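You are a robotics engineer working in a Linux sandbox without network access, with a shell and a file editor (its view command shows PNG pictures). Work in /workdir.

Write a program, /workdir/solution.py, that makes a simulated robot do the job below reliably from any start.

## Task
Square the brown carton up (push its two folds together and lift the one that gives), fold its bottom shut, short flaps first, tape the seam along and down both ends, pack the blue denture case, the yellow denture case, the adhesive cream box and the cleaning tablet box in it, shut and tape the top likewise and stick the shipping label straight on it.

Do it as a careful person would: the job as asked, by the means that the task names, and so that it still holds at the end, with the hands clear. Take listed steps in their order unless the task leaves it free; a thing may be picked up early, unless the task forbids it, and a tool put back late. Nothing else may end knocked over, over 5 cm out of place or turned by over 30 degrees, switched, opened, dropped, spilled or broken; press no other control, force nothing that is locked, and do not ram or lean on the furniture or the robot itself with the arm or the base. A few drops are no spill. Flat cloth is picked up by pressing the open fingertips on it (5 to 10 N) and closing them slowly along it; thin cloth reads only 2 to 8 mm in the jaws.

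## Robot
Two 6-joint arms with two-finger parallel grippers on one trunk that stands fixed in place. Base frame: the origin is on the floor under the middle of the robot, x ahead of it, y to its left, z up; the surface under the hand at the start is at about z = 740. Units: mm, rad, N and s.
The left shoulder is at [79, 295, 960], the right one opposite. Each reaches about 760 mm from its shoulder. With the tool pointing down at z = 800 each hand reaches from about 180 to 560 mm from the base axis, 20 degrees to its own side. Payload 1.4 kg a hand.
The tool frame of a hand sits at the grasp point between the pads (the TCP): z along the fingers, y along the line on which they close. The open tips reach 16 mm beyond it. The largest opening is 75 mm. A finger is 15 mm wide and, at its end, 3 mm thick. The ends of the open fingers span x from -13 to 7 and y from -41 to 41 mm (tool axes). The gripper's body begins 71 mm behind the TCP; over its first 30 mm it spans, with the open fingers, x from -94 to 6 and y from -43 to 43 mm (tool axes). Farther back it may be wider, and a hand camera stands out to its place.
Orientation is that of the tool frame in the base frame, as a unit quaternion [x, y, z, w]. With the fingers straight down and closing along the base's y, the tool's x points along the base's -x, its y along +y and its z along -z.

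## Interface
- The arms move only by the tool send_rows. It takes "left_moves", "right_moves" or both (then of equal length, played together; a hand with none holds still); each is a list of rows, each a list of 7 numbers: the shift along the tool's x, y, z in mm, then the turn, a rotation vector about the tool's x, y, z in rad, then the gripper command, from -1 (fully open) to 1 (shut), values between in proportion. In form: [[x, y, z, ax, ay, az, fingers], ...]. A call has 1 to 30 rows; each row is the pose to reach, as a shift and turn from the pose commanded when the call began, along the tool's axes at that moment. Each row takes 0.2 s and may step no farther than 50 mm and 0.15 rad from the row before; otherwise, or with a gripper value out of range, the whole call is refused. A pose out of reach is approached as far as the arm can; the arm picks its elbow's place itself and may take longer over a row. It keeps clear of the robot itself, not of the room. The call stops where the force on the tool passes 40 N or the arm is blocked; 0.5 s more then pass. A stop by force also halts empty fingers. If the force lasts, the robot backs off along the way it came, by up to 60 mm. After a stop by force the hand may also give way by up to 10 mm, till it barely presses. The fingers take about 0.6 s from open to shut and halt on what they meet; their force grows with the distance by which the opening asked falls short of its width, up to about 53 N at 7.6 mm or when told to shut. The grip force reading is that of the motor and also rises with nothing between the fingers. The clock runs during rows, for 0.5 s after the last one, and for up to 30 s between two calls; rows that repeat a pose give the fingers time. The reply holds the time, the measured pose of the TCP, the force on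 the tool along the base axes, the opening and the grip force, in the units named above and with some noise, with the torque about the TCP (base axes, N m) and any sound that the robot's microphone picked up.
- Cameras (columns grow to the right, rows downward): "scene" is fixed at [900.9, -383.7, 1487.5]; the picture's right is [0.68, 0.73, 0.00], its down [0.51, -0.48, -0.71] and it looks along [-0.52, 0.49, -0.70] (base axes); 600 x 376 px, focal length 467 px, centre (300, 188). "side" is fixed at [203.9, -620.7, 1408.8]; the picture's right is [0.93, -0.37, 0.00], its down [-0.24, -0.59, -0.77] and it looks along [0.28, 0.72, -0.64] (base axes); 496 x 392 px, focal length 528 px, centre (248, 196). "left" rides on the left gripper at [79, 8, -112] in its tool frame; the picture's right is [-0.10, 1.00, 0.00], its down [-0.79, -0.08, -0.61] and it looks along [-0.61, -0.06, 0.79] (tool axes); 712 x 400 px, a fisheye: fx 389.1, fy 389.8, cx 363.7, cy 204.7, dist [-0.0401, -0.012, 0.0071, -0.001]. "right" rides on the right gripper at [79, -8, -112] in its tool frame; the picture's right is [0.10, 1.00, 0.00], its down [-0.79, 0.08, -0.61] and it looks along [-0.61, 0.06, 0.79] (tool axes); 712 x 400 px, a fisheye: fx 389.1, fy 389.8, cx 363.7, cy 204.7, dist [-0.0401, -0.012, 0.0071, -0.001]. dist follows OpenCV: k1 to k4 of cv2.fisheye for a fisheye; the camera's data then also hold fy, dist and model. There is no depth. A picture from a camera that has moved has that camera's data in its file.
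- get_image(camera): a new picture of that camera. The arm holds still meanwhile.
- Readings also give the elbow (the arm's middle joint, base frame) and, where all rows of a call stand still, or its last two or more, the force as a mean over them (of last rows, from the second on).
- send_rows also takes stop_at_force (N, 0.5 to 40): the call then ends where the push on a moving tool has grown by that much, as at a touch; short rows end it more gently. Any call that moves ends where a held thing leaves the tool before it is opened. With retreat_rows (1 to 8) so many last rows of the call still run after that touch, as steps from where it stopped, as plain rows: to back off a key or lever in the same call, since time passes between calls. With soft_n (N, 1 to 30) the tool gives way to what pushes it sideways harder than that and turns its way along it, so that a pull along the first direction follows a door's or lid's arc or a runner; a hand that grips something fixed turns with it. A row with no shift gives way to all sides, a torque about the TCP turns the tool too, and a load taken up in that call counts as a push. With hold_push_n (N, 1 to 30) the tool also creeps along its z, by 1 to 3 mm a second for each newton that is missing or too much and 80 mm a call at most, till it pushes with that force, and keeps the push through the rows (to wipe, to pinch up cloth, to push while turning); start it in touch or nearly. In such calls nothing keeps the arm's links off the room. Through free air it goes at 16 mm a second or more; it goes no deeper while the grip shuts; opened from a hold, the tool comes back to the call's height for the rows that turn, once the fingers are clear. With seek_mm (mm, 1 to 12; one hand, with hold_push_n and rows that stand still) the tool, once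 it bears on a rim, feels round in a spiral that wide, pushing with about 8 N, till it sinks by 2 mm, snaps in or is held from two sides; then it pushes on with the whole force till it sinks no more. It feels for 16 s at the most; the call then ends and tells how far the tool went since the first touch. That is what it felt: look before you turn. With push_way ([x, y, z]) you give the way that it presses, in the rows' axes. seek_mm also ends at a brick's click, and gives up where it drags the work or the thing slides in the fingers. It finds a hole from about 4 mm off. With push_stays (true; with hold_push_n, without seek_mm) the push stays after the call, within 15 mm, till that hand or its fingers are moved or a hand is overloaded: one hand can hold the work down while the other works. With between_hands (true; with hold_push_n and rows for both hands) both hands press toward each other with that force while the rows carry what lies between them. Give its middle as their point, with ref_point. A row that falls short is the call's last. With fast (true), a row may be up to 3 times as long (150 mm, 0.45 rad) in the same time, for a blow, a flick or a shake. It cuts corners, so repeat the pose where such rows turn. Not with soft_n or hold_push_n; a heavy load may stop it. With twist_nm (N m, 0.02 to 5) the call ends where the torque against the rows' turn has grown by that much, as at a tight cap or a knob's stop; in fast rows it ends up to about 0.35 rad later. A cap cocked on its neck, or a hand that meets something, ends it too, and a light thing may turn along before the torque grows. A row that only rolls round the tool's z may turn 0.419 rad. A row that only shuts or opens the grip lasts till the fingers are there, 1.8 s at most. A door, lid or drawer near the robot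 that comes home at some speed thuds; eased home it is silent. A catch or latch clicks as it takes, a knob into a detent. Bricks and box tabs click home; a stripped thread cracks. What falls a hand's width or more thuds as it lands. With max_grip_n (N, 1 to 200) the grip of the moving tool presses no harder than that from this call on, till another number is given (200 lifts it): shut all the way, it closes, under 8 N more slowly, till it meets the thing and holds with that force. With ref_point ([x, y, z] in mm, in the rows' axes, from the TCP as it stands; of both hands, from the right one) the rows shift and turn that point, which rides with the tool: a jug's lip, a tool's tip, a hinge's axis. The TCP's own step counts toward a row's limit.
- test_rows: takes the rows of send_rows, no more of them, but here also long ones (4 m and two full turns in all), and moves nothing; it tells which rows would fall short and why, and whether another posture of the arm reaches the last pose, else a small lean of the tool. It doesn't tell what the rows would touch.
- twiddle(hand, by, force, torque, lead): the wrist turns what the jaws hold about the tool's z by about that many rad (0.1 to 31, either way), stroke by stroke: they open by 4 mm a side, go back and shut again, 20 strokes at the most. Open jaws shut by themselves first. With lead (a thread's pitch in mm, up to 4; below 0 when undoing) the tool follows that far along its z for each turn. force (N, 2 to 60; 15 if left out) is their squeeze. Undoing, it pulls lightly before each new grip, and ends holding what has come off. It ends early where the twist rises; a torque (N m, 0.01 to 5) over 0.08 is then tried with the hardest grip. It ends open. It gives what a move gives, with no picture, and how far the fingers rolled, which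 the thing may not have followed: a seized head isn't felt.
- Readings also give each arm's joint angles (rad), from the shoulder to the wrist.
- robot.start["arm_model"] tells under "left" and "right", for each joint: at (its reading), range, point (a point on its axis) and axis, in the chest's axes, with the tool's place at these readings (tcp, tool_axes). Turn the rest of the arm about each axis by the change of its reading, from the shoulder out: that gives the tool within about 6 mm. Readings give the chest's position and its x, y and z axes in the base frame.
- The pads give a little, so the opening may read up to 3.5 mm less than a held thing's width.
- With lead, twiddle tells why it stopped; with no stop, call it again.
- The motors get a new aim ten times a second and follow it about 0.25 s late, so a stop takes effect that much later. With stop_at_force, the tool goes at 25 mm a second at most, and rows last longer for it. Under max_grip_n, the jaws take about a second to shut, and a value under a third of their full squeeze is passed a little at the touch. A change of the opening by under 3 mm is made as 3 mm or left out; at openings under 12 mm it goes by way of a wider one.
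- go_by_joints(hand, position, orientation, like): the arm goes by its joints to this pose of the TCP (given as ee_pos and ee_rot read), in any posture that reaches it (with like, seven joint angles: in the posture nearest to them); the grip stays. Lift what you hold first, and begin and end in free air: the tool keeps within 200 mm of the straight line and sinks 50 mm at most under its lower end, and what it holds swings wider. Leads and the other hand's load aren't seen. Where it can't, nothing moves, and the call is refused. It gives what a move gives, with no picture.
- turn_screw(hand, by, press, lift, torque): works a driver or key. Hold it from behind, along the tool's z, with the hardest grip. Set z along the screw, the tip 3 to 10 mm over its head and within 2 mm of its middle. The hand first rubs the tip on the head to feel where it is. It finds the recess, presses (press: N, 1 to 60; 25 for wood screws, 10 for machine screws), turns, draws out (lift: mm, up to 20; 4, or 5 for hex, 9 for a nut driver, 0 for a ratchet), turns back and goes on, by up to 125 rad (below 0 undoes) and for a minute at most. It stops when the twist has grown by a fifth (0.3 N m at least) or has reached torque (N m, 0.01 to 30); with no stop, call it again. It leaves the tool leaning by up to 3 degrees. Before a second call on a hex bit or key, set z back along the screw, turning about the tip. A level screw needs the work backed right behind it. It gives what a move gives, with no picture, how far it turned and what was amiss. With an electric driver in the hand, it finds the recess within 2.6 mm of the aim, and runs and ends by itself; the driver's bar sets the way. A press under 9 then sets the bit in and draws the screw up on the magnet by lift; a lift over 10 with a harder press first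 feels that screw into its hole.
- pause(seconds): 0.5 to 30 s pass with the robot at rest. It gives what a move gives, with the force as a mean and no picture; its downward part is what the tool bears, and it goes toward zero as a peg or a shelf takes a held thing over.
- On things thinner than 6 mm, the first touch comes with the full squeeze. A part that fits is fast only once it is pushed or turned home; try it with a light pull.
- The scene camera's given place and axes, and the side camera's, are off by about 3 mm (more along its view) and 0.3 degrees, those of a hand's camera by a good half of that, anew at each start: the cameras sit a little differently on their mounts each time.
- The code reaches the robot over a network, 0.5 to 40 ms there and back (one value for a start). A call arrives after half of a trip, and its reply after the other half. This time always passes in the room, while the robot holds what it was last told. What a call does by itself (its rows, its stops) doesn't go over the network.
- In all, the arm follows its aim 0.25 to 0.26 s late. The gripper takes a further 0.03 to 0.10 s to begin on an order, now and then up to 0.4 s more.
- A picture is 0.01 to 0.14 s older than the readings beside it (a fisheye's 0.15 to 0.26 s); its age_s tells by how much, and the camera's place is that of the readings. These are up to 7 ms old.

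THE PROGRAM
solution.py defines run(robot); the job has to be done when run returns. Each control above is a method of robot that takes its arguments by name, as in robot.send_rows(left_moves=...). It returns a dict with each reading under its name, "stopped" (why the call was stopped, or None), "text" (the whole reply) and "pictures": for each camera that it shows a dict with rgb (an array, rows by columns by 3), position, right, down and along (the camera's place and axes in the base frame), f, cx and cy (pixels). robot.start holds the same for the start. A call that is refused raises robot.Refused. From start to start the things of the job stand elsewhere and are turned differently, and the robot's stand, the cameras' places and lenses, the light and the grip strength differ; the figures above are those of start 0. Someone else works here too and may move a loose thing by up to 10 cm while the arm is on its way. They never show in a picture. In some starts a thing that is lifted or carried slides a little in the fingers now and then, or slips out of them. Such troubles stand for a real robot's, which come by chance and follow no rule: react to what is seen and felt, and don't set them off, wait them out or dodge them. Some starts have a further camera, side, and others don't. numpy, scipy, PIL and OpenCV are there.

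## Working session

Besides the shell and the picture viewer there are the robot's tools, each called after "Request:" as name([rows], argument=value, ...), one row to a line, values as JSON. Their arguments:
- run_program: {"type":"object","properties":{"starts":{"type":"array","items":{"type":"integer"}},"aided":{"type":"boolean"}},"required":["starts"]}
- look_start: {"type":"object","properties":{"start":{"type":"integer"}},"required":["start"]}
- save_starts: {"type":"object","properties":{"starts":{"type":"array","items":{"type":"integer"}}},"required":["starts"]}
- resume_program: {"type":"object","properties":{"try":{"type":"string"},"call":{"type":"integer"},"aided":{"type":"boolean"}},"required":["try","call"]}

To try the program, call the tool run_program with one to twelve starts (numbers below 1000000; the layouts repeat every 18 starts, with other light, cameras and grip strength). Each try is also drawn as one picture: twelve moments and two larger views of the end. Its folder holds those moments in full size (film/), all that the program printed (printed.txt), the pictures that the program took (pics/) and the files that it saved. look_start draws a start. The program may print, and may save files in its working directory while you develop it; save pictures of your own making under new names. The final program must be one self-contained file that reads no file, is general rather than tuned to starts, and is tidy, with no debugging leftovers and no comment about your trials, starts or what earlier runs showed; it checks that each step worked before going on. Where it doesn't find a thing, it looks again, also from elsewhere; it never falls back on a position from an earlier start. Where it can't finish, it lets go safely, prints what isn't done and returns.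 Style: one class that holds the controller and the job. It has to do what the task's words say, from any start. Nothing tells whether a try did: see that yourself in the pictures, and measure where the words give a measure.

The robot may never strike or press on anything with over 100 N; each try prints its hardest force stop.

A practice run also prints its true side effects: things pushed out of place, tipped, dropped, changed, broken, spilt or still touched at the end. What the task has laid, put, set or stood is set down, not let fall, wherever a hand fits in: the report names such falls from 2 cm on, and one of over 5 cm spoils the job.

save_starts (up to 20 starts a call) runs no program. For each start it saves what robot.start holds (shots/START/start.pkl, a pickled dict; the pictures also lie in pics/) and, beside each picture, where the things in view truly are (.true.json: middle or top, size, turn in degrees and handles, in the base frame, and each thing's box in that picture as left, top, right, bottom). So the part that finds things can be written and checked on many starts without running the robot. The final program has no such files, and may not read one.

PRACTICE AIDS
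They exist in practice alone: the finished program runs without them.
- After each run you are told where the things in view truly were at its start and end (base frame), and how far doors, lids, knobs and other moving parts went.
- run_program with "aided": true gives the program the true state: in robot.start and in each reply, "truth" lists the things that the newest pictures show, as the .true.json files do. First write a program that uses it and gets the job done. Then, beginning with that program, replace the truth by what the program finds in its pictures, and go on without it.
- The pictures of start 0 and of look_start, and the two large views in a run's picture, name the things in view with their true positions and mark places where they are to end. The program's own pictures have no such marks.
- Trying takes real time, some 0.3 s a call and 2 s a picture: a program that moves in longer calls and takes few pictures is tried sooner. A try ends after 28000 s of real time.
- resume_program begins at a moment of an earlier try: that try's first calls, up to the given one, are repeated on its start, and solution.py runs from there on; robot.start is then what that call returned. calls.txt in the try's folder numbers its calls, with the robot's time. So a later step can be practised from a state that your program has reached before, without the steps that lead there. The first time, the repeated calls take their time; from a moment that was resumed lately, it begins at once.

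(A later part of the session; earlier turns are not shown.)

```bash
cd /workdir && cat f/20_arm.py f/dev0.py f/dev1.py
```

```text
class Packer:
    """The controller of both arms, and the job."""

    def __init__(self, robot):
        self.robot, self.now = robot, robot.start
        self.error = {hand: USUAL_ERROR for hand in HANDS}
        self.sent = {hand: self.reading(hand) for hand in HANDS}
        self.goal = {hand: self.pose(hand) for hand in HANDS}
        self.opening = {hand: min(self.now[hand + "_opening"], 75) for hand in HANDS}
        self.bias = {hand: np.zeros(6) for hand in HANDS}
        self.drag = {hand: np.zeros(6) for hand in HANDS}
        self.push = {hand: (np.zeros(3), TIP) for hand in HANDS}
        self.rub = {hand: np.zeros(3) for hand in HANDS}
        self.weight = {hand: (np.zeros(3), TIP) for hand in HANDS}
        self.carried = {hand: np.zeros((0, 4)) for hand in HANDS}
        self.things, self.heard = {}, ""

    # The arms

    def call(self, name, **arguments):
        self.now = {**self.now, **getattr(self.robot, name)(**arguments)}
        self.heard += "".join(line for line in self.now["text"].splitlines() if line.startswith("heard"))
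        self.noted(name, arguments)  #DEV

    def reading(self, hand):
        return vec(*self.now[hand + "_ee_pos"]), Rotation.from_quat(self.now[hand + "_ee_rot"]).as_matrix()

    def angles(self, hand):
        return solve(hand, self.reading(hand))[0]

    def lag(self, hand):
        return solve(hand, self.sent[hand])[0] - self.angles(hand)

    def link_angles(self, hand):
        """The motors' angles, less what the gears give under the load."""
        lag = self.lag(hand)
        return self.angles(hand) - 0.04 * lag - vec(0.12, 0, 0, 0, 0, 0) * np.tanh(10 * lag)

    def pose(self, hand):
        return true_pose(hand, self.link_angles(hand), self.error[hand])

    def point(self, hand, spot=TIP):
        return within(self.pose(hand), (spot, EYE))[0]

    def behind(self, hand):
        return size(self.pose(hand)[0] - self.goal[hand][0])

    def torque(self, hand, q, load):
        return apply(jacobian(hand, q, load[1])[..., :3], load[0])

    def felt(self, hand, spot=TIP):
        """The force that the tool exerts at that spot, besides bearing what it holds."""
        q = self.angles(hand)
        torque = STIFFNESS * self.lag(hand) - self.torque(hand, q, self.weight[hand]) - FRICTION * self.drag[hand]
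        return np.linalg.lstsq(jacobian(hand, q, spot)[:, :3] / FRICTION[:, None], torque / FRICTION, rcond=None)[0]

    def resume(self, hand):
        """Makes the pose where the hand stands its command again."""
        place, axes = self.sent[hand] = self.reading(hand)
        try:
            self.call("go_by_joints", hand=hand, position=place.tolist(), orientation=Rotation.from_matrix(axes).as_quat().tolist())
        except self.robot.Refused:
            pass
        self.goal[hand], self.bias[hand] = self.pose(hand), np.zeros(6)

    def send(self, paths, **options):
        """Plays the paths' rows, each led by as much as friction and loads hold the arm back."""
        commands = {}
        for hand, path in paths.items():
            q = motor_angles(hand, joined(self.goal[hand], path), self.error[hand])[0]
            drags = []
            for change in np.diff(q, axis=0):
                self.drag[hand] = np.clip(self.drag[hand] + change / 0.2, -1, 1)
                drags.append(self.drag[hand])
            before = solve(hand, self.sent[hand])[0]
            loads = self.weight[hand], (self.push[hand][0] + self.rub[hand], self.push[hand][1])
            lead = self.bias[hand] + sum(self.torque(hand, q, load) for load in loads) / STIFFNESS
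            lead += 0.7 * FRICTION / STIFFNESS * np.array(drags[:1] + drags)
            lead += times(np.linspace(1, 0, len(q)) ** 2, before - q[0] - lead[0])
            commands[hand], self.goal[hand] = np.clip(q + lead, JOINT_LOW + 0.3, JOINT_HIGH - 0.3), row(path, -1)
        poses = [chain(hand, q)[0] for hand, q in commands.items()]
        strides = np.max([np.maximum(size(np.diff(p, axis=0)) / 45, size(spun(back(R[:-1]) @ R[1:])) / 8) for p, R in poses], 0)
        marks = np.concatenate([k + np.arange(1, n + 1) / n for k, n in enumerate(strides.astype(int) + 1)])
        for part in np.array_split(marks, -(-len(marks) // 30)):
            moves = {}
            for hand, q in commands.items():
                path = chain(hand, vec(*(np.interp(part, np.arange(len(q)), joint) for joint in q.T)))[0]
                place, axes = within(inverse(self.sent[hand]), path)
                moves[hand + "_moves"] = np.c_[place, rad(spun(axes)), np.full(len(part), 1 - self.opening[hand] / 37.5)].tolist()
                self.sent[hand] = row(path, -1)
            self.call("send_rows", **moves, **options)
            if self.now["stopped"] or "out of reach" in self.now["text"]:
                let_go = "left the tool" in self.now["text"]
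                for hand in paths:
                    self.resume(hand)
                reached = sum(size(rows(path)[0] - self.goal[hand][0]) for hand, path in paths.items()).argmin()
                return let_go and self.send({hand: row(path, slice(reached, None)) for hand, path in paths.items()}, **options)
        return True

    def spaced(self, paths, step):
        """The paths from the hands' goals on, with equal numbers of rows at most one step apart."""
        count = max(len(rows(path)[0]) for path in paths.values())
        ways = {hand: joined(self.goal[hand], row(path, np.minimum(np.arange(count), len(rows(path)[0]) - 1))) for hand, path in paths.items()}
        legs = {hand: (np.diff(p, axis=0), spun(R[1:] @ back(R[:-1]))) for hand, (p, R) in ways.items()}
        steps = np.max([np.maximum(size(shift) / step, size(swing) / min(step / 2.5, 7)) for shift, swing in legs.values()], 0).astype(int) + 1
        leg, share = np.repeat(np.arange(count), steps), np.concatenate([np.arange(1, n + 1) / n for n in steps])
        return {hand: (p[leg] + times(share, legs[hand][0][leg]), spin(times(share, legs[hand][1][leg])) @ R[leg]) for hand, (p, R) in ways.items()}

    def move(self, step=15, **paths):
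        return self.send(self.spaced(paths, step))

    def correct(self, hand):
        """Leads the arm on by what it still lacks of its goal; while it pushes, only by a force across the push."""
        q, (force, spot) = self.link_angles(hand), self.push[hand]
        lack = motor_angles(hand, self.goal[hand], self.error[hand])[0] - q
        if force.any():
            motion, plane = jacobian(hand, q, spot)[:, :3], np.linalg.svd(force[None])[2][1:]
            motion = motion @ plane.T
            rub = plane @ self.rub[hand] + 0.7 * np.linalg.solve(motion.T @ (motion / STIFFNESS[:, None]), lack @ motion)
            self.rub[hand] = rub @ plane / max(1, size(rub) / 12)
        else:
            torque = STIFFNESS * (self.bias[hand] + 0.8 * lack)
            self.bias[hand] = torque / max(1, *np.abs(torque / MOST_TORQUE)) / STIFFNESS

    def settle(self, *hands, rounds=2):
        for _ in range(rounds):
            for hand in hands:
                self.correct(hand)
            self.send({hand: self.goal[hand] for hand in hands})

    def follow(self, step=8, **paths):
        """Goes along the paths row by row, and corrects the arms after each. It ends where one is held back."""
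        paths = self.spaced(paths, step)
        for k in range(len(next(iter(paths.values()))[0])):
            if not self.send({hand: row(path, k) for hand, path in paths.items()}) or max(map(self.behind, paths)) > 25:
                say("BLOCKED", self.calls, *map(self.behind, paths))  #DEV
                if getattr(self, "strict", 0) and "truth" in self.now and type(self.robot).__name__ != "Fake": self.show("", "lr"); self.peek(); raise SystemError("blocked")  #DEV
                return False
            for hand in paths:
                self.correct(hand)
        return True

    def press(self, hand, force, spot=TIP):
        self.push[hand], self.rub[hand] = (np.array(force, float), spot), self.rub[hand] * np.any(force)

    def relax(self, *hands):
        for hand in hands:
            self.push[hand], self.rub[hand], self.bias[hand] = (np.zeros(3), TIP), np.zeros(3), np.zeros(6)

    def jaws(self, hand, opening, **options):
        self.opening[hand] = opening
        self.send({hand: row(self.goal[hand], [0] * 5)}, **options)
        return self.now[hand + "_opening"]

    # Keeping clear

    def spheres(self, hand, path, opening=0):
        """Spheres that cover the arm along a path, the fingertips first, and its margin to the limits."""
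        path = rows(path)
        q, margin = motor_angles(hand, path, self.error[hand])
        finger = FINGER + (0, opening / 2, 0, 0)
        tool = np.vstack([np.stack([finger, finger * (1, -1, 1, 1)], 1).reshape(-1, 4), PALM, self.carried[hand]])
        _, axes, (shoulder, elbow, fourth, wrist) = chain(hand, q + self.error[hand][:6])
        forearm = -230 * (axes @ turn(EY, -q[..., 3]))[..., 2]
        arm = [(wrist - 62 * axes[..., 0], 42), ((wrist + fourth) / 2 - 45 * axes[..., 0], 30), (elbow, 48), (0.4 * shoulder + 0.6 * elbow, 38)]
        arm += [(fourth + share * forearm, 43) for share in np.linspace(0, 1, 5)]
        links = np.stack([centre for centre, _ in arm], -2) + self.error[hand][6:9]
        centres = np.concatenate([path[0][..., None, :] + tool[:, :3] @ back(path[1]), links], -2)
        return centres, np.r_[tool[:, 3], [radius for _, radius in arm]], margin

    def standing(self, hand):
        return self.spheres(hand, self.goal[hand], self.opening[hand])

    def room(self, *without):
        return TRUNK + [box for name, box in self.things.items() if name not in without]

    def gaps(self, spheres, boxes, arms=(), table=TABLE):
        """For each pose, the least distance from the limits, the table, the boxes and other arms."""
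        return least(2.5 * spheres[2] - 5, (spheres[0][..., 2] - spheres[1]).min(-1) - table,
                     *(box_gap(spheres, box).min(-1) for box in boxes), *(sphere_gap(spheres, arm) - 6 for arm in arms))

    def slant_gaps(self, spheres, *boxes):
        """The same for boxes that the fingertips touch: near the tips, a small distance counts for more."""
        share = np.clip(size(spheres[0] - spheres[0][..., :4, :].mean(-2, keepdims=True)) / 150, 0.05, 1)
        return least(*((box_gap(spheres, box) / share)[..., TIP_SPHERES:].min(-1) for box in boxes))

    def plan_pair(self, arm, *bounds):
        """For each hand, the parameters at which arm gives it the best score, with its spheres clear of the other's."""
        ways, others = {}, []
        for hand in HANDS * 2:
            def score(*way):
                spheres, own = arm(hand, *way)
                return own + least(30, *(sphere_gap(spheres, other).min(-1) for other in others)) - 30

            ways[hand], best = search(score, *bounds, crowd=64)
            others = [arm(hand, *ways[hand][:, None, None])[0]]
            say("pair", hand, ways[hand], best)  #DEV
        return ways

    def travel(self, hand, pose, opening=None, boxes=None):
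        """Goes through free air, along a curve of the joints that keeps clear of everything."""
        opening = self.opening[hand] if opening is None else opening
        boxes, other = self.room() if boxes is None else boxes, [self.standing(OTHER[hand])]
        first, last = motor_angles(hand, joined(self.goal[hand], pose), self.error[hand])[0]

        def curve(bulge, count=19):
            t, bulge = np.linspace(0, 1, count)[:, None], vec(*bulge)
            q = first + (last - first) * t + 3 * t * (1 - t) * ((1 - t) * bulge[..., :6] + t * bulge[..., 6:])
            return true_pose(hand, np.clip(q, JOINT_LOW, JOINT_HIGH), self.error[hand])

        def score(*bulge):
            path = curve(bulge)
            gaps = self.gaps(self.spheres(hand, path, max(opening, self.opening[hand])), boxes, other)
            run = np.cumsum(size(np.diff(path[0], axis=-2, prepend=path[0][..., :1, :])), -1)
            wanted = least(35, gaps[..., :1] + run / 4, gaps[..., -1:] + (run[..., -1:] - run) / 4)
            return (gaps - wanted).min(-1) - np.abs(vec(*bulge)).sum((-1, -2)) / 25 - run[..., -1] / 100

        bulge, best = np.zeros(12), score(*np.zeros((12, 1, 1)))[0]
        for reach in (20, 45, 80):
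            if best < -9 - reach / 10:
                bulge, best = max((bulge, best), search(score, *[(-reach, reach)] * 12, crowd=48, rounds=10), key=lambda found: found[1])
        say("travel", hand, round(best), self.gaps(self.spheres(hand, curve(bulge), opening), boxes, other)[::3].round()) if best < -15 else 0  #DEV
        self.relax(hand)
        self.opening[hand] = opening
        path = curve(bulge, 41)
        count = int(np.maximum(size(np.diff(path[0], axis=0)) / 28, size(spun(path[1][1:] @ back(path[1][:-1]))) / 6).sum()) + 3
        return self.send({hand: row(curve(bulge, count), slice(1, None))})

    def park(self, hand):
        pose = vec(300, 330 * SIDE[hand], 1020), leaning(25, 0, 0)
        if size(self.goal[hand][0] - pose[0]) > 20:
            self.travel(hand, pose)

    def travel_both(self, poses, opening):
        gaps = {hand: sphere_gap(self.spheres(hand, pose, opening), self.standing(OTHER[hand])).min() for hand, pose in poses.items()}
        first = max(gaps, key=gaps.get)
        if gaps[first] < 30:
            self.park(OTHER[first])
        for hand in first, OTHER[first]:
            self.travel(hand, poses[hand], opening)


import pickle
np.set_printoptions(precision=1, suppress=True, linewidth=200)
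DBG = open("dbg.txt", "w")
TRUTH, LOG, STATES = {}, [], open("states.pkl", "wb")


def say(*a):
    print(*[round(float(k), 1) if isinstance(k, (float, np.floating)) else k for k in a], file=DBG, flush=True)

    def noted(self, name, arguments):
        self.calls = getattr(self, "calls", 0) + 1
        pickle.dump((self.calls, pickle.dumps({"was": {k: v for k, v in self.now.items() if k not in ("pictures", "text")}, **{k: v for k, v in vars(self).items() if k not in ("robot", "now", "views", "was") and not callable(v)}})), STATES)
        STATES.flush()
        for t in self.now.get("truth") or []:
            TRUTH[t["name"].replace("brown carton ", "")] = t
        extra = [l for l in self.now["text"].split("\n") if l and not l.startswith(("time", "left_", "right_", "chest", "left joints", "right joints", "stops so far", "hardest press"))]
        if extra == ["heard: rip"]:
            print("rip%d" % self.calls, end=" ", file=DBG, flush=True)
        elif extra and name != "get_image":
            say("TEXT", self.calls, *extra)

    def show(self, tag="", hands="", ref=None):
        T = {t["name"].replace("brown carton ", ""): t for t in self.now.get("truth") or []}
        out = [self.calls, tag] + ["".join(w[0] for w in n.split()).replace("f", "F", n.startswith("front")) + "=%d" % t["now"] for n, t in sorted(T.items())
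                                   if "now" in t and "door" not in n and "back wall" != n != "right wall" and abs(t["now"]) > 1.5]
        if "inside" in T:
            out += [T["inside"]["top"], "%d" % T["inside"]["yaw"]]
        elif ref is not None:
            out += [((vec(*T[n]["centre"]) - ref[0]) @ ref[1]).round() for n in ("back wall", "brown carton") if n in T][:1]
        if "brown carton" in T:
            out += ["t%d" % T["brown carton"]["tilt"]]
        for h in HANDS:
            if h[0] in hands:
                p, R = self.pose(h)
                spot = self.push[h][1]
                G = EYE if ref is None else ref[1]
                out += ["|" + h[0], ((self.point(h, spot) - (0 if ref is None else ref[0])) @ G).round() + 0, "e", ((self.point(h, spot) - within(self.goal[h], (spot, EYE))[0]) @ G).round() + 0,
                        round(size(spun(R @ self.goal[h][1].T))), "F", (self.felt(h, spot) @ G).round() + 0]
        say(*out)

    def peek(self, *cameras):
        for camera in cameras or ("side", "scene"):
            if camera in self.robot.start["pictures"] or camera != "side" or True:
                try:
                    self.call("get_image", camera=camera)
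                except self.robot.Refused:
                    pass

    def true_carton(self, z=860):
        for n in ("inside", "brown carton", "left wall", "right wall"):
            TRUTH.pop(n, None)
        self.peek()
        T = TRUTH
        if "inside" in T:
            c, X = vec(*T["inside"]["top"]), turn(EZ, T["inside"]["yaw"]) @ EX
            c = c + X * 70 * sin(90 - T.get("left wall", T.get("right wall", {"now": 90}))["now"])
        else:
            l, r = vec(*T["left wall"]["centre"]), vec(*T["right wall"]["centre"])
            c, X = (l + r) / 2, unit(l - r)
        c[2] = z
        return c, turn(EZ, heading(X if X[1] + X[0] > 0 else -X))

    def start5(self):
        self.error = {"left": vec(-0.3, 0.4, -0.2, 3.7, -0.5, 0.9, 13.2, 1.1, -4.3, -0.8, 1, -0.1, -0.6, 0.5, -0.1, -0.1, 0.0),
                      "right": vec(-0.1, 1.1, -0.7, 2.6, -0.6, 0.9, 10.2, -2.0, -3.5, -1.2, 1, -2.7, -1.0, 0, 0, 0, 0)}
        for n, c, s, yaw in (("blue", (568, 219, 758), (78, 58, 36), -82), ("yellow", (569, 84, 758), (78, 58, 36), 11), ("cream", (366, -171, 752), (105, 30, 24), 144),
                             ("tablets", (573, -31, 757), (70, 45, 34), -102), ("feeder", (543, -159, 778), (120, 144, 76), -86), ("gun", (418, 395, 769), (307, 125, 58), 9)):
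            self.things[n] = vec(*c), turn(EZ, yaw), vec(*s) / 2
        self.things["wall"] = within((vec(395, 111, 740), turn(EZ, 4)), (vec(0, 885, 400), EYE, vec(2000, 500, 1000)))
        self.things["leaflet"] = within((vec(395, 111, 740), turn(EZ, 4)), (vec(380, 0, 130), EYE, vec(100, 400, 135)))
        for h in HANDS:
            self.resume(h)

    def restore(self):
        vars(self).update(pickle.loads(SAVED))

    def true_box(self):
        """Full pose from the truth: z toward the bottom flaps."""
        TRUTH.clear()
        self.peek()
        model = {"brown carton": vec(0, 71.5, 0), "back wall": vec(0, -71.5, 0), "left wall": vec(97, 0, 0), "right wall": vec(-97, 0, 0)}
        for name, facing in (("left", 0), ("front", 90), ("right", 180), ("back", 270)):
            for end, z in (("bottom", 1), ("top", -1)):
                n = "%s %s flap" % (name, end)
                if n in TRUTH:
                    model[n] = flap((np.zeros(3), EYE), facing, TRUTH[n]["now"])[0] * (1.02, 1.02, z)
        A, B = (np.array(v, float) for v in zip(*[(p, TRUTH[n]["centre"]) for n, p in model.items() if n in TRUTH]))
        R = Rotation.align_vectors(B - B.mean(0), A - A.mean(0))[0].as_matrix()
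        return B.mean(0) - R @ A.mean(0), R

    def lab(self, tag, ref):
        self.peek("side", "right")
        t = TRUTH.get("shipping label")
        if t: say("   label", (vec(*t["centre"]) - ref[0]) @ ref[1], wrap(t["yaw"] - heading(ref[1][:, 0]), 90), {k: v for k, v in t.items() if k in ("tilt", "foot_top_z", "size")})
        self.show(tag, "r", ref)
```

```bash
cd /workdir && cat f/50_close.py f/55_turn.py f/60_gun.py
```

```text
    # Folding

    def spread_long_flaps(self, carton):
        """Bends both long flaps outward, so that they are out of the short ones' way."""
        room = self.room("carton") + [flap(carton, end, 0) for end in (0, 180)]

        def gripping(hand, slant, along, side, angle=vec(0, 0, -40, SPREAD), out=vec(105, 52, 52, 105)):
            return flap_grip(carton, 90 * SIDE[hand], angle, slant, along, out, side)

        def arm(hand, *way):
            spheres = self.spheres(hand, gripping(hand, *way), 36)
            return spheres, least(self.gaps(spheres, room), 20).min(-1) - np.abs(vec(*way)).sum((-1, -2)) / 40

        ways = self.plan_pair(arm, (-50, 50), (-50, 50), (-1, 1))

        def hands(angle, out=52):
            return {hand: gripping(hand, *way, angle, out) for hand, way in ways.items()}

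        self.things["carton"] = body(carton, 118)
        self.travel_both(hands(0, 105), 45)
        self.settle(*HANDS, rounds=1)
        self.move(8, **hands(0))
        self.opening.update(left=0, right=0)
        self.move(**hands(np.zeros(4)))
        self.move(**hands(-42))
        self.show("spread", "lr", carton)  #DEV
        self.relax(*HANDS)
        self.move(**hands(SPREAD))
        self.opening.update(left=30, right=30)
        self.move(**hands(np.full(3, SPREAD)))
        self.move(**hands(SPREAD, 110))
        self.show("spread")  #DEV

    def fold_short_flaps(self, carton, spread):
        """A hand to each flap, so that their pushes cancel. They go well past level, as the card springs back."""
        room, folding = self.room("carton") + [flap(carton, side, spread) for side in (90, -90)], np.linspace(-20, 121, 13)
        facing = {"left": 0, "right": 180}

        def pushing(hand, x, y, roll, dx, dy):
            share = np.linspace(0, 1, 13)
            return tool_at(on_flap(carton, facing[hand], folding, 0, 53 - 6 * share), leaning(x + share * dx, y + share * dy, roll))

        def arm(hand, *way):
            spheres = self.spheres(hand, pushing(hand, *way))
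            gaps = least(self.gaps(spheres, room), self.slant_gaps(spheres, *(flap(carton, end, folding.clip(-5)) for end in (0, 180))), 18)
            return spheres, gaps.min(-1) - (np.hypot(*way[:2]) / 5 + np.hypot(*way[3:]) / 30)[:, 0]

        paths = {hand: pushing(hand, *way) for hand, way in self.plan_pair(arm, (-40, 60), (-60, 60), (-180, 180), (-30, 30), (-30, 30)).items()}
        self.things["carton"] = body(carton, 118)
        self.travel_both({hand: shifted(row(path, 0), 12 * SIDE[hand] * carton[1][:, 0]) for hand, path in paths.items()}, 0)
        self.settle(*HANDS, rounds=1)
        for k, angle in enumerate(folding):
            for hand in HANDS:
                self.press(hand, -np.clip(angle / 3, 0, 4.5) * flap(carton, facing[hand], angle)[1][:, 0])
            if not self.follow(20, **{hand: row(path, k) for hand, path in paths.items()}):
                break
        self.call("pause", seconds=8)
        self.show("short %d" % folding[k], "lr", carton)  #DEV
        self.relax(*HANDS)
        self.move(20, **{hand: row(path, slice(k, None, -1)) for hand, path in paths.items()})
        self.show("shorts free")  #DEV

    def fold_long_flaps(self, carton, target, spread):
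        """The right hand sets the carton to the target by its right flap and rolls that over the short flaps, which the left keeps down.
        Then the left hand folds the other flap."""
        room, rolled, folding = self.room("carton"), np.linspace(spread, 60, 4), np.linspace(spread - 20, 97, 12)
        yielding = np.interp(folding, (-5, 15, 35), (60, 52, 43))

        def spanning(sideways, lean, across):
            return within(target, tool_at(vec(0, across, np.full(4, 42)), turn(EX, sideways) @ turn(EY, lean) @ frame(-EZ, EX)))

        def pushing(along, x, y, roll, dx, dy):
            share = np.linspace(0, 1, 12)
            return tool_at(on_flap(target, 90, folding, along, 54), leaning(x + share * dx, y + share * dy, roll))

        def first(slant, where, *span):
            free = joined(flap_grip(carton, -90, spread, slant, where, vec(100, 52)), flap_grip(target, -90, 44, slant, where, vec(52, 115)))
            right, left = self.spheres("right", flap_grip(target, -90, rolled, slant, where), 4), self.spheres("left", spanning(*span), 75)
            return least(self.gaps(self.spheres("right", free, 45), room).min(-1), self.gaps(right, room, [left]).min(-1), 20,
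                         box_gap(right, body(target)).min((-1, -2)) + 12, self.gaps(left, room).min(-1),
                         self.gaps(left, [flap(target, 90, spread), flap(target, -90, rolled)]).min(-1) + 5) \
                - (abs(where / 20) + abs(span[1] / 3) + abs(span[2] / 20))[:, 0]

        def second(*way):
            left, right = self.spheres("left", pushing(*way)), self.spheres("right", rolling(yielding), 4)
            gaps = least(self.gaps(left, room, [right]), self.slant_gaps(left, flap(target, 90, folding.clip(spread - 5))), 18)
            return gaps.min(-1) - (abs(way[0]) / 10 + np.hypot(*way[1:3]) / 6 + np.hypot(*way[4:]) / 30)[:, 0]

        def rolling(angle, out=52, place=target):
            return flap_grip(place, -90, angle, slant, where, out)

        (slant, where, *span), best = search(first, (20, 75), (-75, -20), (-45, 10), (-4, 4), (0, 40))
        say("long", vec(slant, where, *span), best)  #DEV
        way, best = search(second, (-70, 0), (-40, 60), (-60, 60), (-180, 180), (-30, 30), (-30, 30))
        say("second", way, best)  #DEV
        holding, path = row(spanning(*span), 0), pushing(*way)
        self.things["carton"] = body(carton, 118)
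        self.park("left")
        self.travel("right", rolling(spread, 100, carton), 45)
        self.follow(20, right=rolling(spread, 52, carton))
        self.jaws("right", 0)
        self.show("gripped", "r", carton)  #DEV
        self.move(10, right=joined(shifted(self.goal["right"], 3 * EZ), shifted(rolling(spread), 3 * EZ), rolling(spread)))
        self.settle("right")
        self.show("set", "r", target)  #DEV
        self.things["carton"] = body(target, 80)
        self.travel("left", withdrawn(holding, 125), 75, self.room() + [flap(target, side, spread) for side in (90, -90)])
        self.follow(25, left=withdrawn(holding, 25))
        self.follow(10, left=holding)
        self.settle("left", rounds=1)
        self.show("shorts", "l", target)  #DEV
        self.follow(16, left=holding, right=rolling(rolled[1:]))
        self.show("roll", "lr", target)  #DEV
        self.relax("left")
        self.move(left=withdrawn(holding, 125))
        self.things["carton"] = body(target, 120)
        self.travel("left", shifted(row(path, 0), 20 * target[1][:, 1]), 0, self.room() + [flap(target, 90, spread)])
        self.settle("left", rounds=1)
        self.show("outside", "lr", target)  #DEV
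        for k, angle in enumerate(folding):
            force = np.clip((angle - spread) / 2, 0, 6) * flap(target, 90, angle)[1][:, 0]
            self.press("left", -force)
            self.press("right", force * (1, 1, 0))
            self.move(20, left=row(path, k), right=rolling(yielding[k]))
            self.correct("left")
            self.show("push %d" % angle, "lr", target)  #DEV
        self.relax("right")
        self.jaws("right", 25)
        self.move(right=rolling(vec(40, 25), 115))
        self.show("both", "lr", target)  #DEV
        self.relax("left")
        self.move(left=joined(row(path, [10, 8, 6]), shifted(row(path, 6), 70 * EZ)))
        self.show("creased", "", target)  #DEV

    def hold_shut(self, carton):
        """The right hand comes down on the rims of both long flaps."""
        self.park("left")
        self.travel("right", across_seam(carton, 30, 11, 100, 60), 14)
        for k in range(4):
            self.follow(12, right=row(across_seam(carton, 30, vec(-4, -32, -20, 0), vec(72, 60, 34, 0), vec(60, 56, 44, 38)), k))
            self.show("down", "r", carton)  #DEV
        self.relax("right")
        self.press("right", -11 * EZ, HEEL)
        self.settle("right")
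        self.things["carton"] = body(carton)
        self.show("hold", "r", carton)  #DEV

    def turn_over(self, place):
        """Both hands pinch the long walls, set the carton straight and tumble it forward by quarter turns till it stands on its bottom."""
        for _ in range(5):
            carton = self.true_box()
            carton = within(carton, (np.zeros(3), turn(EZ, 180 * (carton[1][1, 1] < 0))))
            yaw = heading(carton[1][:, 1]) - 90
            pitch = round(heading((turn(EZ, -yaw) @ carton[1])[::-2, 2]) / 90) % 4 * 90
            say("carton", carton[0], yaw, pitch)  #DEV
            if pitch == 180:
                return
            if abs(yaw) > 20 or size((carton[0] - place)[:2]) > 60:
                self.tumble(carton, place, pitch, pitch, (0, 10))
            else:
                self.tumble(carton, place + (30 - pitch / 3) * EX, pitch, pitch + 90, (0, -34) if pitch else (-40, -10))

    def tumble(self, carton, place, first, last, spot, skew=0):
        room, share, yaw = self.room("carton"), np.linspace(0, 1, 7), heading(carton[1][:, 1]) - 90
        pitches = first + share * (last - first)
        places = carton[0] + times(share, place - carton[0])
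        places[:, 2] = TABLE + 97 * abs(sin(pitches)) + np.maximum(119 * cos(pitches), -50 * cos(pitches))
        places[1:-1, 2] += 8

        def carrying(swing):
            return places, turn(EZ, yaw + share * (swing - yaw)) @ turn(EY, pitches)

        def pinching(hand, swing, cone, aim, off=0):
            point, axes = within(carrying(swing), (vec(spot[0], SIDE[hand] * (72 + off), spot[1]), turn(EY, aim - first - (pitches - first) / 6)))
            return tool_at(point, axes @ turn(EX, SIDE[hand] * (90 - cone)))

        def score(swing, *ways):
            arms = [self.spheres(hand, pinching(hand, swing, *way)) for hand, way in zip(HANDS, (ways[:2], ways[2:]))]
            return least(self.gaps(arms[0], room, arms[1:]), self.gaps(arms[1], room), 35).min(-1) - (ways[0] + ways[2] + 4 * abs(swing - straight))[:, 0] / 10

        straight = heading(place - 60 * EX) / 2 + skew
        (swing, *ways), best = search(score, (straight - 25, straight + 25), *[(43, 60), (85, 190)] * 2, crowd=64)
        say("tumble", vec(swing, *ways), best)  #DEV
        path, ways = carrying(swing), dict(zip(HANDS, (ways[:2], ways[2:])))

        def hands(k, off=1):
            return {hand: row(pinching(hand, swing, *ways[hand], off), k) for hand in HANDS}

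        self.things["carton"] = within(row(path, 0), (vec(0, 0, -35), EYE, vec(97, 72, 85)))
        self.travel_both(hands(0, 30), 0)
        self.follow(15, **hands(0, 12))
        self.settle(*HANDS, rounds=1)
        self.move(4, **hands(0))
        for k in range(7):
            for hand in HANDS:
                self.press(hand, -9 * SIDE[hand] * path[1][k, :, 1])
            self.follow(20, **hands(k))
            say("   .", self.calls, pitches[k], TRUTH.get("brown carton", {}).get("foot_top_z"), self.felt("left"), self.felt("right"))  #DEV
            if size(self.point("left") - self.point("right")) < 135:
                break
        self.relax(*HANDS)
        self.move(**hands([k] * 3))
        self.move(6, **hands(k, 30))
        self.things["carton"] = within(row(path, k), (vec(0, 0, -35), EYE, vec(97, 72, 85)))

    # The tape gun

    def take_gun(self, gun, facing):
        grip = within(gun, gun_grip(facing))
        self.things["gun"] = (*gun, vec(153, 62, 29))
        self.travel("left", withdrawn(grip, 70), 55)
        self.follow(15, left=withdrawn(grip, 25))
        self.move(6, left=grip)
        width = self.jaws("left", 0)
        say("gun width", width)  #DEV
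        self.gun_hold = inverse(gun_grip(facing))
        self.carried["left"] = np.c_[within(self.gun_hold, (GUN_SPHERES[:, :3], EYE))[0], GUN_SPHERES[:, 3]]
        self.weight["left"] = GUN_WEIGHT * EZ, within(self.gun_hold, (vec(35, 0, -5), EYE))[0]
        del self.things["gun"]
        self.follow(left=shifted(grip, 15 * EZ))

    def holding_gun(self, gun):
        return within(gun, inverse(self.gun_hold))

    def lay_gun(self, gun):
        grip = self.holding_gun(gun)
        self.follow(left=shifted(grip, 4 * EZ))
        self.weight["left"], self.carried["left"] = (np.zeros(3), TIP), np.zeros((0, 4))
        self.relax("left")
        self.move(5, left=grip)
        self.jaws("left", 55)
        self.move(left=withdrawn(grip, 70))
        self.things["gun"] = (*gun, vec(153, 62, 29))

    def taping_place(self, carton):
        """A place for the carton, at which the left hand can draw the gun over it and the right hand can hold it."""
        room, grip = self.room("carton"), gun_grip(1)
        others = [box for name, box in self.things.items() if name != "carton"]

        def placed(u, v, yaw):
            return within(self.bench, (vec(u, v, carton[0][2] - TABLE), EYE))[0], turn(EZ, yaw)

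        def score(*where):
            place = placed(*where)
            gun, foot = gun_on(place, *SEAM.T[:3]), spheres_at(place, FOOTPRINT + (0, 0, TABLE - carton[0][2], 0))
            holder = self.spheres("right", across_seam(place, vec(55, 55, -15), vec(26, 92, 0), vec(0, 60, 0), 45), 36)
            return least(self.gaps(self.spheres("left", within(gun, grip)), room).min(-1), self.gaps(holder, room).min(-1), 30,
                         box_gap(spheres_at(gun, GUN_SPHERES), TRUNK[0]).min((-1, -2)) + 12, self.on_bench(foot) + 15,
                         *(box_gap(foot, box).min((-1, -2)) - 10 for box in others)) \
                - (size(place[0][..., :2] - (410, 45)) / 15 + abs(where[2] - 35) / 5)[:, 0]

        where, best = search(score, (-40, 130), (-130, 100), (15, 70))
        say("station", where, placed(*where)[0], best)  #DEV
        return placed(*where)

    def on_bench(self, spheres):
        """How far the spheres stay behind the table's near edge."""
        return ((spheres[0] - self.bench[0]) @ self.bench[1][:, 0]).min((-1, -2)) + 140

    def tape(self, carton):
        """Draws the gun up the near end, along the seam and down the far end, and tips it there to cut."""
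        spot = within(self.gun_hold, (ROLLER, EYE))[0]

        def roll(*stations, harder=1):
            self.heard = ""
            for along, up, slope, *push in SEAM[list(stations)]:
                self.press("left", carton[1] @ vec(push[0], 0, push[1]) * harder, spot)
                self.follow(12 if any(push) else 25, left=self.holding_gun(gun_on(carton, along, up, slope)))
                self.show("tape", "l", carton)  #DEV
            return "rip" in self.heard

        self.travel("left", self.holding_gun(gun_on(carton, *SEAM[0, :3])))
        self.settle("left", rounds=1)
        roll(1, 2, 3)
        roll(4, 5, 6, 7, 8)
        self.relax("right")
        self.move(right=across_seam(carton, vec(30, 30, -15), vec(0, 100, 100), vec(25, 50, 50)))
        roll(9)
        self.move(right=across_seam(carton, -15, 14, 25))
        self.follow(12, right=across_seam(carton, -15, 14, 3))
        self.press("right", -11 * EZ, HEEL)
        self.settle("right", rounds=1)
        roll(10, 11, 12, 13, 14)
        roll(15)
        self.relax(*HANDS)
        self.move(left=self.holding_gun(gun_on(carton, 150, vec(0, 90), 55)), right=across_seam(carton, -15, vec(14, 100), vec(30, 70)))
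```

```bash
cd /workdir && cat f/70_pack.py f/80_label.py; echo ------; cat x7.py; echo ------; cat x8.py; echo -----; cat m.sh e.sh p.sh d.sh lib.py fake.py
```

```text
    # Packing

    def plan_carry(self, name, laying, bounds, boxes, slant):
        """The best way to pick a box up, with the jaws slanting by that much at most, and to bring it down the path that laying gives."""
        box, room, plans = self.things[name], self.room(name), []
        half, wide = box[2], min(75, 2 * box[2][1] + 24)
        for hand, facing, flip in itertools.product(HANDS, (0, 180), (0, 180)):
            def paths(along, lean, tilt, twist, *way):
                grip = tool_at(vec(along, 0, half[2] - 12 - abs(tilt) * half[1] / 90), turn(EY, lean) @ frame(-EZ, EY))
                taking = within((box[0], box[1] @ turn(EZ, facing + twist) @ turn(EX, tilt)), grip)
                laid = laying(flip, tilt, *way)
                return joined(withdrawn(taking, 60), taking, shifted(taking, 60 * EZ)), within(laid, grip), laid

            def score(along, lean, tilt, twist, *way):
                taking, placing, laid = paths(along, lean, tilt, twist, *way)
                corners = laid[0][..., None, :] + CORNERS * half @ back(laid[1]), np.zeros(8)
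                return least(self.gaps(self.spheres(hand, taking, wide), room, table=TABLE - 8).min(-1) - 2, 12,
                             3 * self.gaps(self.spheres(hand, placing, 2 * half[1] + 8), boxes, table=TABLE - 8).min(-1) - 3,
                             *(box_gap(corners, other).min((-1, -2)) + 4 for other in boxes)) \
                    - (abs(along) / 8 + abs(lean) / 30 + abs(tilt) / 4 + abs(twist) / 6)[:, 0]

            if size((box[0] - vec(60, 300 * SIDE[hand], 0))[:2]) < 720:
                way, best = search(score, (-15, 15), (-55, 55), (-slant, slant), (-12, 12), *bounds, crowd=64, rounds=10)
                plans.append((best, hand, *paths(*way)))
                self.last = getattr(self, "last", []) + [(round(best), hand[0], facing, flip, way.round())]  #DEV
        return max(plans, key=lambda plan: plan[0])

    def plan_packing(self, name, carton):
        (*slot, yaw, play), half, out = SLOTS[name], GOODS[name] / 2, np.linspace(0, 1, 6)

        def laying(flip, slant, tilt, pitch, slide, *entry):
            axes = turn(EZ, yaw + flip) @ spin(vec(tilt * (1 - out / 2), pitch, 0))
            low = np.maximum(apply(np.abs(axes), half)[..., 2] + 2, half[2] + (16 if slot[2] < -40 else 8))
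            places = times(1 - out, vec(*slot) + times(slide, turn(EZ, yaw)[:, 0])) + times(out, vec(*entry, 135))
            return within(carton, (places + times(low, EZ), axes))

        return self.plan_carry(name, laying, [(-27, 27), (-10, 10), (-play, play), (-50, 50), (-30, 30)], self.room(name, "carton") + walls(carton), 6)

    def plan_fetching(self, name, carton):
        """A way to set a box down beside the carton, where it is easier to take."""
        half = GOODS[name] / 2

        def laying(flip, slant, x, y, yaw):
            yaw = yaw + heading(vec(x - 60, y - 300 * np.sign(y - carton[0][1]), 0))
            return resting(vec(x, y, TABLE + vec(2, 60)), turn(EZ, yaw + flip) @ turn(EX, slant / 2), half)

        x, y = carton[0][:2]
        return self.plan_carry(name, laying, [(x - 60, x + 120), (y - 260, y + 260), (-30, 30)], [grown(box, 15) for box in self.room(name)], 20)

    def carry(self, name, plan):
        """Carries a box as planned; tells whether it stayed in the jaws."""
        _, hand, taking, placing, laid = plan
        half = GOODS[name] / 2
        self.park(OTHER[hand])
        self.travel(hand, row(taking, 0), min(75, 2 * half[1] + 24))
        self.follow(20, **{hand: withdrawn(row(taking, 1), 22)})
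        self.move(5, **{hand: row(taking, 1)})
        self.settle(hand, rounds=1)
        self.show("at " + name, hand[0], self.things[name])  #DEV
        held = abs(self.jaws(hand, 0, max_grip_n=12) - 2 * half[1]) < 9
        say("width", self.now[hand + "_opening"], self.now[hand + "_grip_force"])  #DEV
        if not held:
            self.jaws(hand, 75)
            self.move(**{hand: row(taking, 0)})
            return False
        del self.things[name]
        self.carried[hand] = np.c_[within(within(inverse(row(placing, 0)), row(laid, 0)), (CORNERS * (half - 8), EYE))[0], np.full(8, 12)]
        self.move(**{hand: row(taking, 2)})
        self.travel(hand, row(placing, -1))
        held = self.now[hand + "_opening"] > 2 * half[1] - 9
        if held:
            self.settle(hand, rounds=1)
            for k in range(len(rows(placing)[0]) - 2, -1, -1):
                self.move(9, **{hand: row(placing, k)})
                k or self.show("down", hand[0]) or say("     item", vec(*TRUTH[name]["centre"]) - row(laid, k)[0], TRUTH[name]["tilt"])  #DEV
            self.peek("scene", hand)  #DEV
            self.jaws(hand, 2 * half[1] + 8, max_grip_n=200)
            self.move(12, **{hand: placing})
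        self.carried[hand] = np.zeros((0, 4))
        return held

    def pack(self):
        for name in GOODS:
            for _ in range(2):
                carton = self.true_carton(790)
                self.things["carton"] = body(carton, 118)
                self.things[name] = vec(*TRUTH[name]["centre"]), turn(EZ, TRUTH[name]["yaw"]), GOODS[name] / 2
                say(name, (self.things[name][0] - carton[0]) @ carton[1], TRUTH[name]["tilt"], wrap(TRUTH[name]["yaw"] - heading(carton[1][:, 0]), 180), "carton", carton[0], heading(carton[1][:, 0]))  #DEV
                if box_gap((self.things[name][0][None], 0), self.things["carton"]) < 0:
                    del self.things[name]
                    break
                plan = self.plan_packing(name, carton)
                say("plan", plan[:2])  #DEV
                self.carry(name, plan)

    # The label

    def stick_label(self, label, carton):
        """The right hand peels the label off by its free end and lays it on the carton; the left rubs it down."""
        room, spot = self.room("feeder", "carton"), within(carton, (vec(0, 0, 50), EYE))

        def taking(pitch, yaw, side):
            return joined(label_grip(label, pitch, yaw, side, vec(45, 0)), label_grip(shifted(label, times(vec(25, 110), EZ)), pitch + 15, yaw, side, vec(-5, -30)))

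        def laying(pitch, yaw, side):
            return label_grip(shifted(spot, times(vec(120, 70, 25, 8), EZ)), pitch, yaw, side, vec(-70, -45, -8, 0))

        def score(low, steep, *way):
            arm = self.spheres("right", taking(low, *way), 24)
            return least(self.gaps(arm, room + [body(carton)]).min(-1), self.gaps(self.spheres("right", laying(steep, *way)), room).min(-1), 20) \
                - (low / 5 + abs(steep - 35) / 5 + abs(way[0]) / 6)[:, 0]

        (low, steep, *way), best = search(score, (0, 45), (30, 50), (-50, 50), (-1, 1))
        say("label", vec(low, steep, *way), best)  #DEV
        self.things["carton"] = body(carton)
        self.park("left")
        path = taking(low, *way)
        self.travel("right", row(path, 0), 24)
        self.settle("right")
        self.peek("right")  #DEV
        self.follow(12, right=row(path, 1))
        self.jaws("right", 0)
        self.lab("gripped", label)  #DEV
        self.move(6, right=row(path, 2))
        self.lab("peeling", label)  #DEV
        self.move(6, right=row(path, 3))
        self.lab("peeled", label)  #DEV
        path = laying(steep, *way)
        self.travel("right", row(path, 0))
        self.settle("right")
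        self.lab("over", spot)  #DEV
        for k in 1, 2, 3:
            self.follow(15, right=row(path, k))
            self.lab("laying", spot)  #DEV
        still = [self.standing("right")]

        def rubbing(x, y, roll, along=vec(45, 0), up=0):
            return within(spot, tool_at(vec(along, 0, up), leaning(x, y, roll)))

        def score(*lean):
            return least(self.gaps(self.spheres("left", rubbing(*lean), 40), room, still).min(-1), 25) - abs(lean[0] / 3)[:, 0]

        lean, best = max((search(score, (-25, 25), (0, 0), (roll - 1, roll + 1), rounds=2) for roll in (0, 180)), key=lambda found: found[1])
        say("rub", lean, best)  #DEV
        self.travel("left", rubbing(*lean, 45, 30), 40)
        for along in 45, 20, -5, -30, -50:
            if along == -5:
                self.jaws("right", 10)
                self.move(5, right=label_grip(shifted(spot, 8 * EZ), steep, *way, 50))
                self.lab("let go", spot)  #DEV
                self.move(right=withdrawn(self.goal["right"], 60))
                self.park("right")
            self.move(left=rubbing(*lean, along, 15))
            self.settle("left", rounds=1)
            self.move(5, left=rubbing(*lean, along, -1))
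            self.press("left", -6 * EZ)
            self.settle("left", rounds=1)
            self.show("dab", "l", spot)  #DEV
            self.relax("left")
            self.move(left=rubbing(*lean, along, 15))
        self.park("left")
        self.lab("done", spot)  #DEV
------


def run(robot):
    b = Packer(robot); b.restore(); b.strict = 1
    b.things["leaflet"] = within(b.bench, within((vec(329, 70, 133), turn(EY, 35)), (vec(100, 0, 0), EYE, vec(115, 260, 170))))
    carton = b.true_carton(790)
    target = b.taping_place(carton)
    b.fold_long_flaps(carton, target, SPREAD)
    b.hold_shut(b.true_carton(790))
    gun = vec(427, 358, 769), turn(EZ, -51)
    b.take_gun(gun, 1)
    b.follow(15, left=shifted(b.goal["left"], 45 * EZ))
    b.tape(b.true_carton(790))
    b.travel("left", shifted(b.holding_gun(gun), 50 * EZ))
    b.lay_gun(gun)
    b.park("right")
    b.peek()
    b.stick_label((vec(530, -160, 815), turn(EZ, 4)), b.true_carton(790))
------


def run(robot):
    b = Packer(robot); b.restore()
    carton = vec(413.5, 13.5, 790), turn(EZ, 8.6)
    spot = within(b.gun_hold, (ROLLER, EYE))[0]
    def go(along, up, slope, f, yaw=0, step=12):
        b.press("left", carton[1] @ vec(f[0], 0, f[1]), spot)
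        b.follow(step, left=b.holding_gun(gun_on(carton, along, up, slope, 16, yaw)))
        b.show("%s %s %s" % (slope, f, yaw), "l", carton)
        g = TRUTH["red tape gun"]; mine = within(b.pose("left"), b.gun_hold)
        say("      gun", (vec(*g["centre"]) - mine[0]) @ carton[1], g["yaw"], g["tilt"], (vec(*TRUTH["right wall"]["centre"]) - carton[0]) @ carton[1])
    b.move(right=across_seam(carton, -15, 14, 25))
    b.follow(12, right=across_seam(carton, -15, 14, 3))
    b.press("right", -15 * EZ, HEEL)
    b.settle("right", rounds=1)
    b.peek()
    go(99, 68, 40, (0, 0), 6, step=25); go(116, 62, 38, (0, 0), 6, step=25); go(114, 40, 38, (0, 0), 6, step=25); go(109, 35, 38, (-1.5, 0), 6)
    b.heard = ""; z = 35
    for slope, f, yaw in (38, 4.5, 6), (38, 4.5, 4), (38, 4.5, 2), (38, 4.5, 0), (38, 4.5, -3), (34, 6, 0):
        z -= 2
        go(109, z, slope, (-f, 0), yaw)
        if "rip" in b.heard: break
    for yaw in yaw - 3, yaw - 6, yaw - 9:
        z -= 18
        go(109, z, slope, (-f, 0), yaw)
    b.peek("scene")
-----
#!/bin/bash
# dev build: m.sh exp.py [run call]   (with run and call, b.restore() takes up the controller's state of that moment)
cd /workdir; cat f/0*.py f/dev0.py f/1*.py f/2*.py f/dev1.py f/[3-8]*.py "$1" > solution.py 2>/dev/null
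[ -n "$2" ] && python3 - "$2" "$3" >> solution.py <<'PY'
import pickle, sys, glob
f = open(glob.glob('runs/%s*/states.pkl' % sys.argv[1])[0], 'rb')
while True:
    n, state = pickle.load(f)
    if n == int(sys.argv[2]):
        print("\nSAVED =", repr(state)); break
PY
python3 -m py_compile solution.py
#!/bin/bash
/workdir/d.sh ${1:-250} ${2:-1} | sed -E 's/ [a-zA-Z]bf=(90|89)//g; s/ lw=87//; s/ \[[0-9 ]*748\] [0-9]* t90//; s/ t90//'
#!/bin/bash
# p.sh n cols scale : montage of the last n pictures of the latest run
d=$(ls -d /workdir/runs/*/ | sort | tail -1); python3 /workdir/mont.py /workdir/v/a.png ${2:-3} ${3:-0.9} $(ls $d/pics/*${4}.png | sort -V | tail -$1)
#!/bin/bash
d=$(ls -d /workdir/runs/*/ | sort | tail -${2:-1}); for x in $d; do echo $x; sed -E 's/  +/ /g; s/\.0([], ])/\1/g; s/\.([] ])/\1/g; s/\[ /[/g; s/ \]/]/g; s/, / /g' $x/dbg.txt | cut -c1-${1:-200}; done
"""Loads the dev build for offline tests."""
import sys, subprocess, json
import fake
import solution as S
from solution import *
S.DBG = sys.stdout
def packer():
    b = Packer(fake.Fake({"left": (vec(330, 300, 1000), leaning(20, 0, 0)), "right": (vec(300, -250, 1000), leaning(20, 0, 0))}))
    return b
def states(run):
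    import glob, pickle
    f, out = open(glob.glob('runs/%s*/states.pkl' % run)[0], 'rb'), {}
    try:
        while True:
            n, s = pickle.load(f); out[n] = pickle.loads(s)
    except EOFError:
        return out
def truth(s):
    import glob
    T = {}
    for f in glob.glob('shots/%d/pics/*.true.json' % s):
        t = json.load(open(f))
        for x in (t if isinstance(t, list) else t['things']): T[x['name'].replace('brown carton ', '')] = x
    return T
def flat_of(T):
    f = T['front bottom flap']; v = vec(*f['axis']) * (1, 1, 0); v = unit(v); u = np.cross(v, EZ); c = vec(*f['pivot']) + 48 * u - 70 * v; c[2] = 740
    return c, turn(EZ, heading(u))
def layout(s):
    b = packer(); T = truth(s); flat = flat_of(T)
    for n in GOODS:
        b.things[n] = vec(*T[n]['centre']), turn(EZ, T[n]['yaw']), GOODS[n] / 2
    L = T['shipping label']; R = turn(EZ, L['yaw']); d = R[:, 1] * np.sign(R[:, 1] @ flat[1][:, 0])
    b.label = vec(*L['centre']), turn(EZ, heading(d))
    b.things['feeder'] = within(b.label, (vec(13, 0, -37), EYE, vec(72, 60, 38)))
    g = T.get('red tape gun'); b.gun = (vec(*g['centre']), turn(EZ, g['yaw'])) if g else within(flat, (vec(45, 282, 29), turn(EZ, 5)))
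    b.things['gun'] = (*b.gun, vec(153, 62, 29))
    b.things['wall'] = within(flat, (vec(0, 885, 400), EYE, vec(2000, 500, 1000)))
    b.things['leaflet'] = within(flat, (vec(380, 0, 130), EYE, vec(100, 400, 135)))
    b.flat = flat
    return b
"""Runs solution.py against an ideal robot: fake.py [x y psi]"""
import sys, json, time, numpy as np
from scipy.spatial.transform import Rotation as Rot
class Fake:
    fake = 1
    Refused = KeyError
    def __init__(s, poses, truth=()):
        s.P = poses; s.truth = list(truth); s.start = s.reply()
    def reply(s):
        r = dict(stopped=None, text="", pictures={c: None for c in ("left", "right", "scene", "side")}, truth=s.truth)
        for h, (p, R) in s.P.items():
            r.update({h + "_ee_pos": list(p), h + "_ee_rot": list(Rot.from_matrix(R).as_quat()), h + "_opening": 20.0, h + "_contact_force": [0, 0, 0]})
        return r
    def send_rows(s, left_moves=None, right_moves=None, **k):
        for h, m in (("left", left_moves), ("right", right_moves)):
            if m:
                a = np.vstack([np.zeros(7), m]); assert len(m) <= 30 and np.linalg.norm(np.diff(a[:, :3], axis=0), axis=1).max() < 50
                assert (Rot.from_rotvec(a[1:, 3:6]) * Rot.from_rotvec(a[:-1, 3:6]).inv()).magnitude().max() < .15
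                p, R = s.P[h]; s.P[h] = p + R @ m[-1][:3], R @ Rot.from_rotvec(m[-1][3:6]).as_matrix()
        return s.reply()
    def go_by_joints(s, hand, position, orientation, **k):
        s.P[hand] = np.array(position), Rot.from_quat(orientation).as_matrix(); return s.reply()
    def pause(s, **k): return s.reply()
    def get_image(s, **k): return s.reply()
if __name__ == "__main__":
    import solution as S
    S.DBG = sys.stdout
    S.Packer.show = lambda *a, **k: None
    c = [float(a) for a in sys.argv[1:]] or (359, 91, 92, 860)
    S.Packer.true_carton = lambda b, z=860: (S.vec(c[0], c[1], c[3]), S.turn(S.EZ, c[2]))
    T = json.load(open('shots/5/pics/000_scene.true.json')); t = time.time()
    R = (Fake({"left": (S.vec(330, 300, 1000), S.leaning(20, 0, 0)), "right": (S.vec(300, -250, 1000), S.leaning(20, 0, 0))}, T if isinstance(T, list) else T['things']))
    if hasattr(S, 'SAVED'):
        import pickle; R.P = dict(pickle.loads(S.SAVED)['sent']); R.start = R.reply()
    S.run(R)
    print(round(time.time() - t), 's')
```

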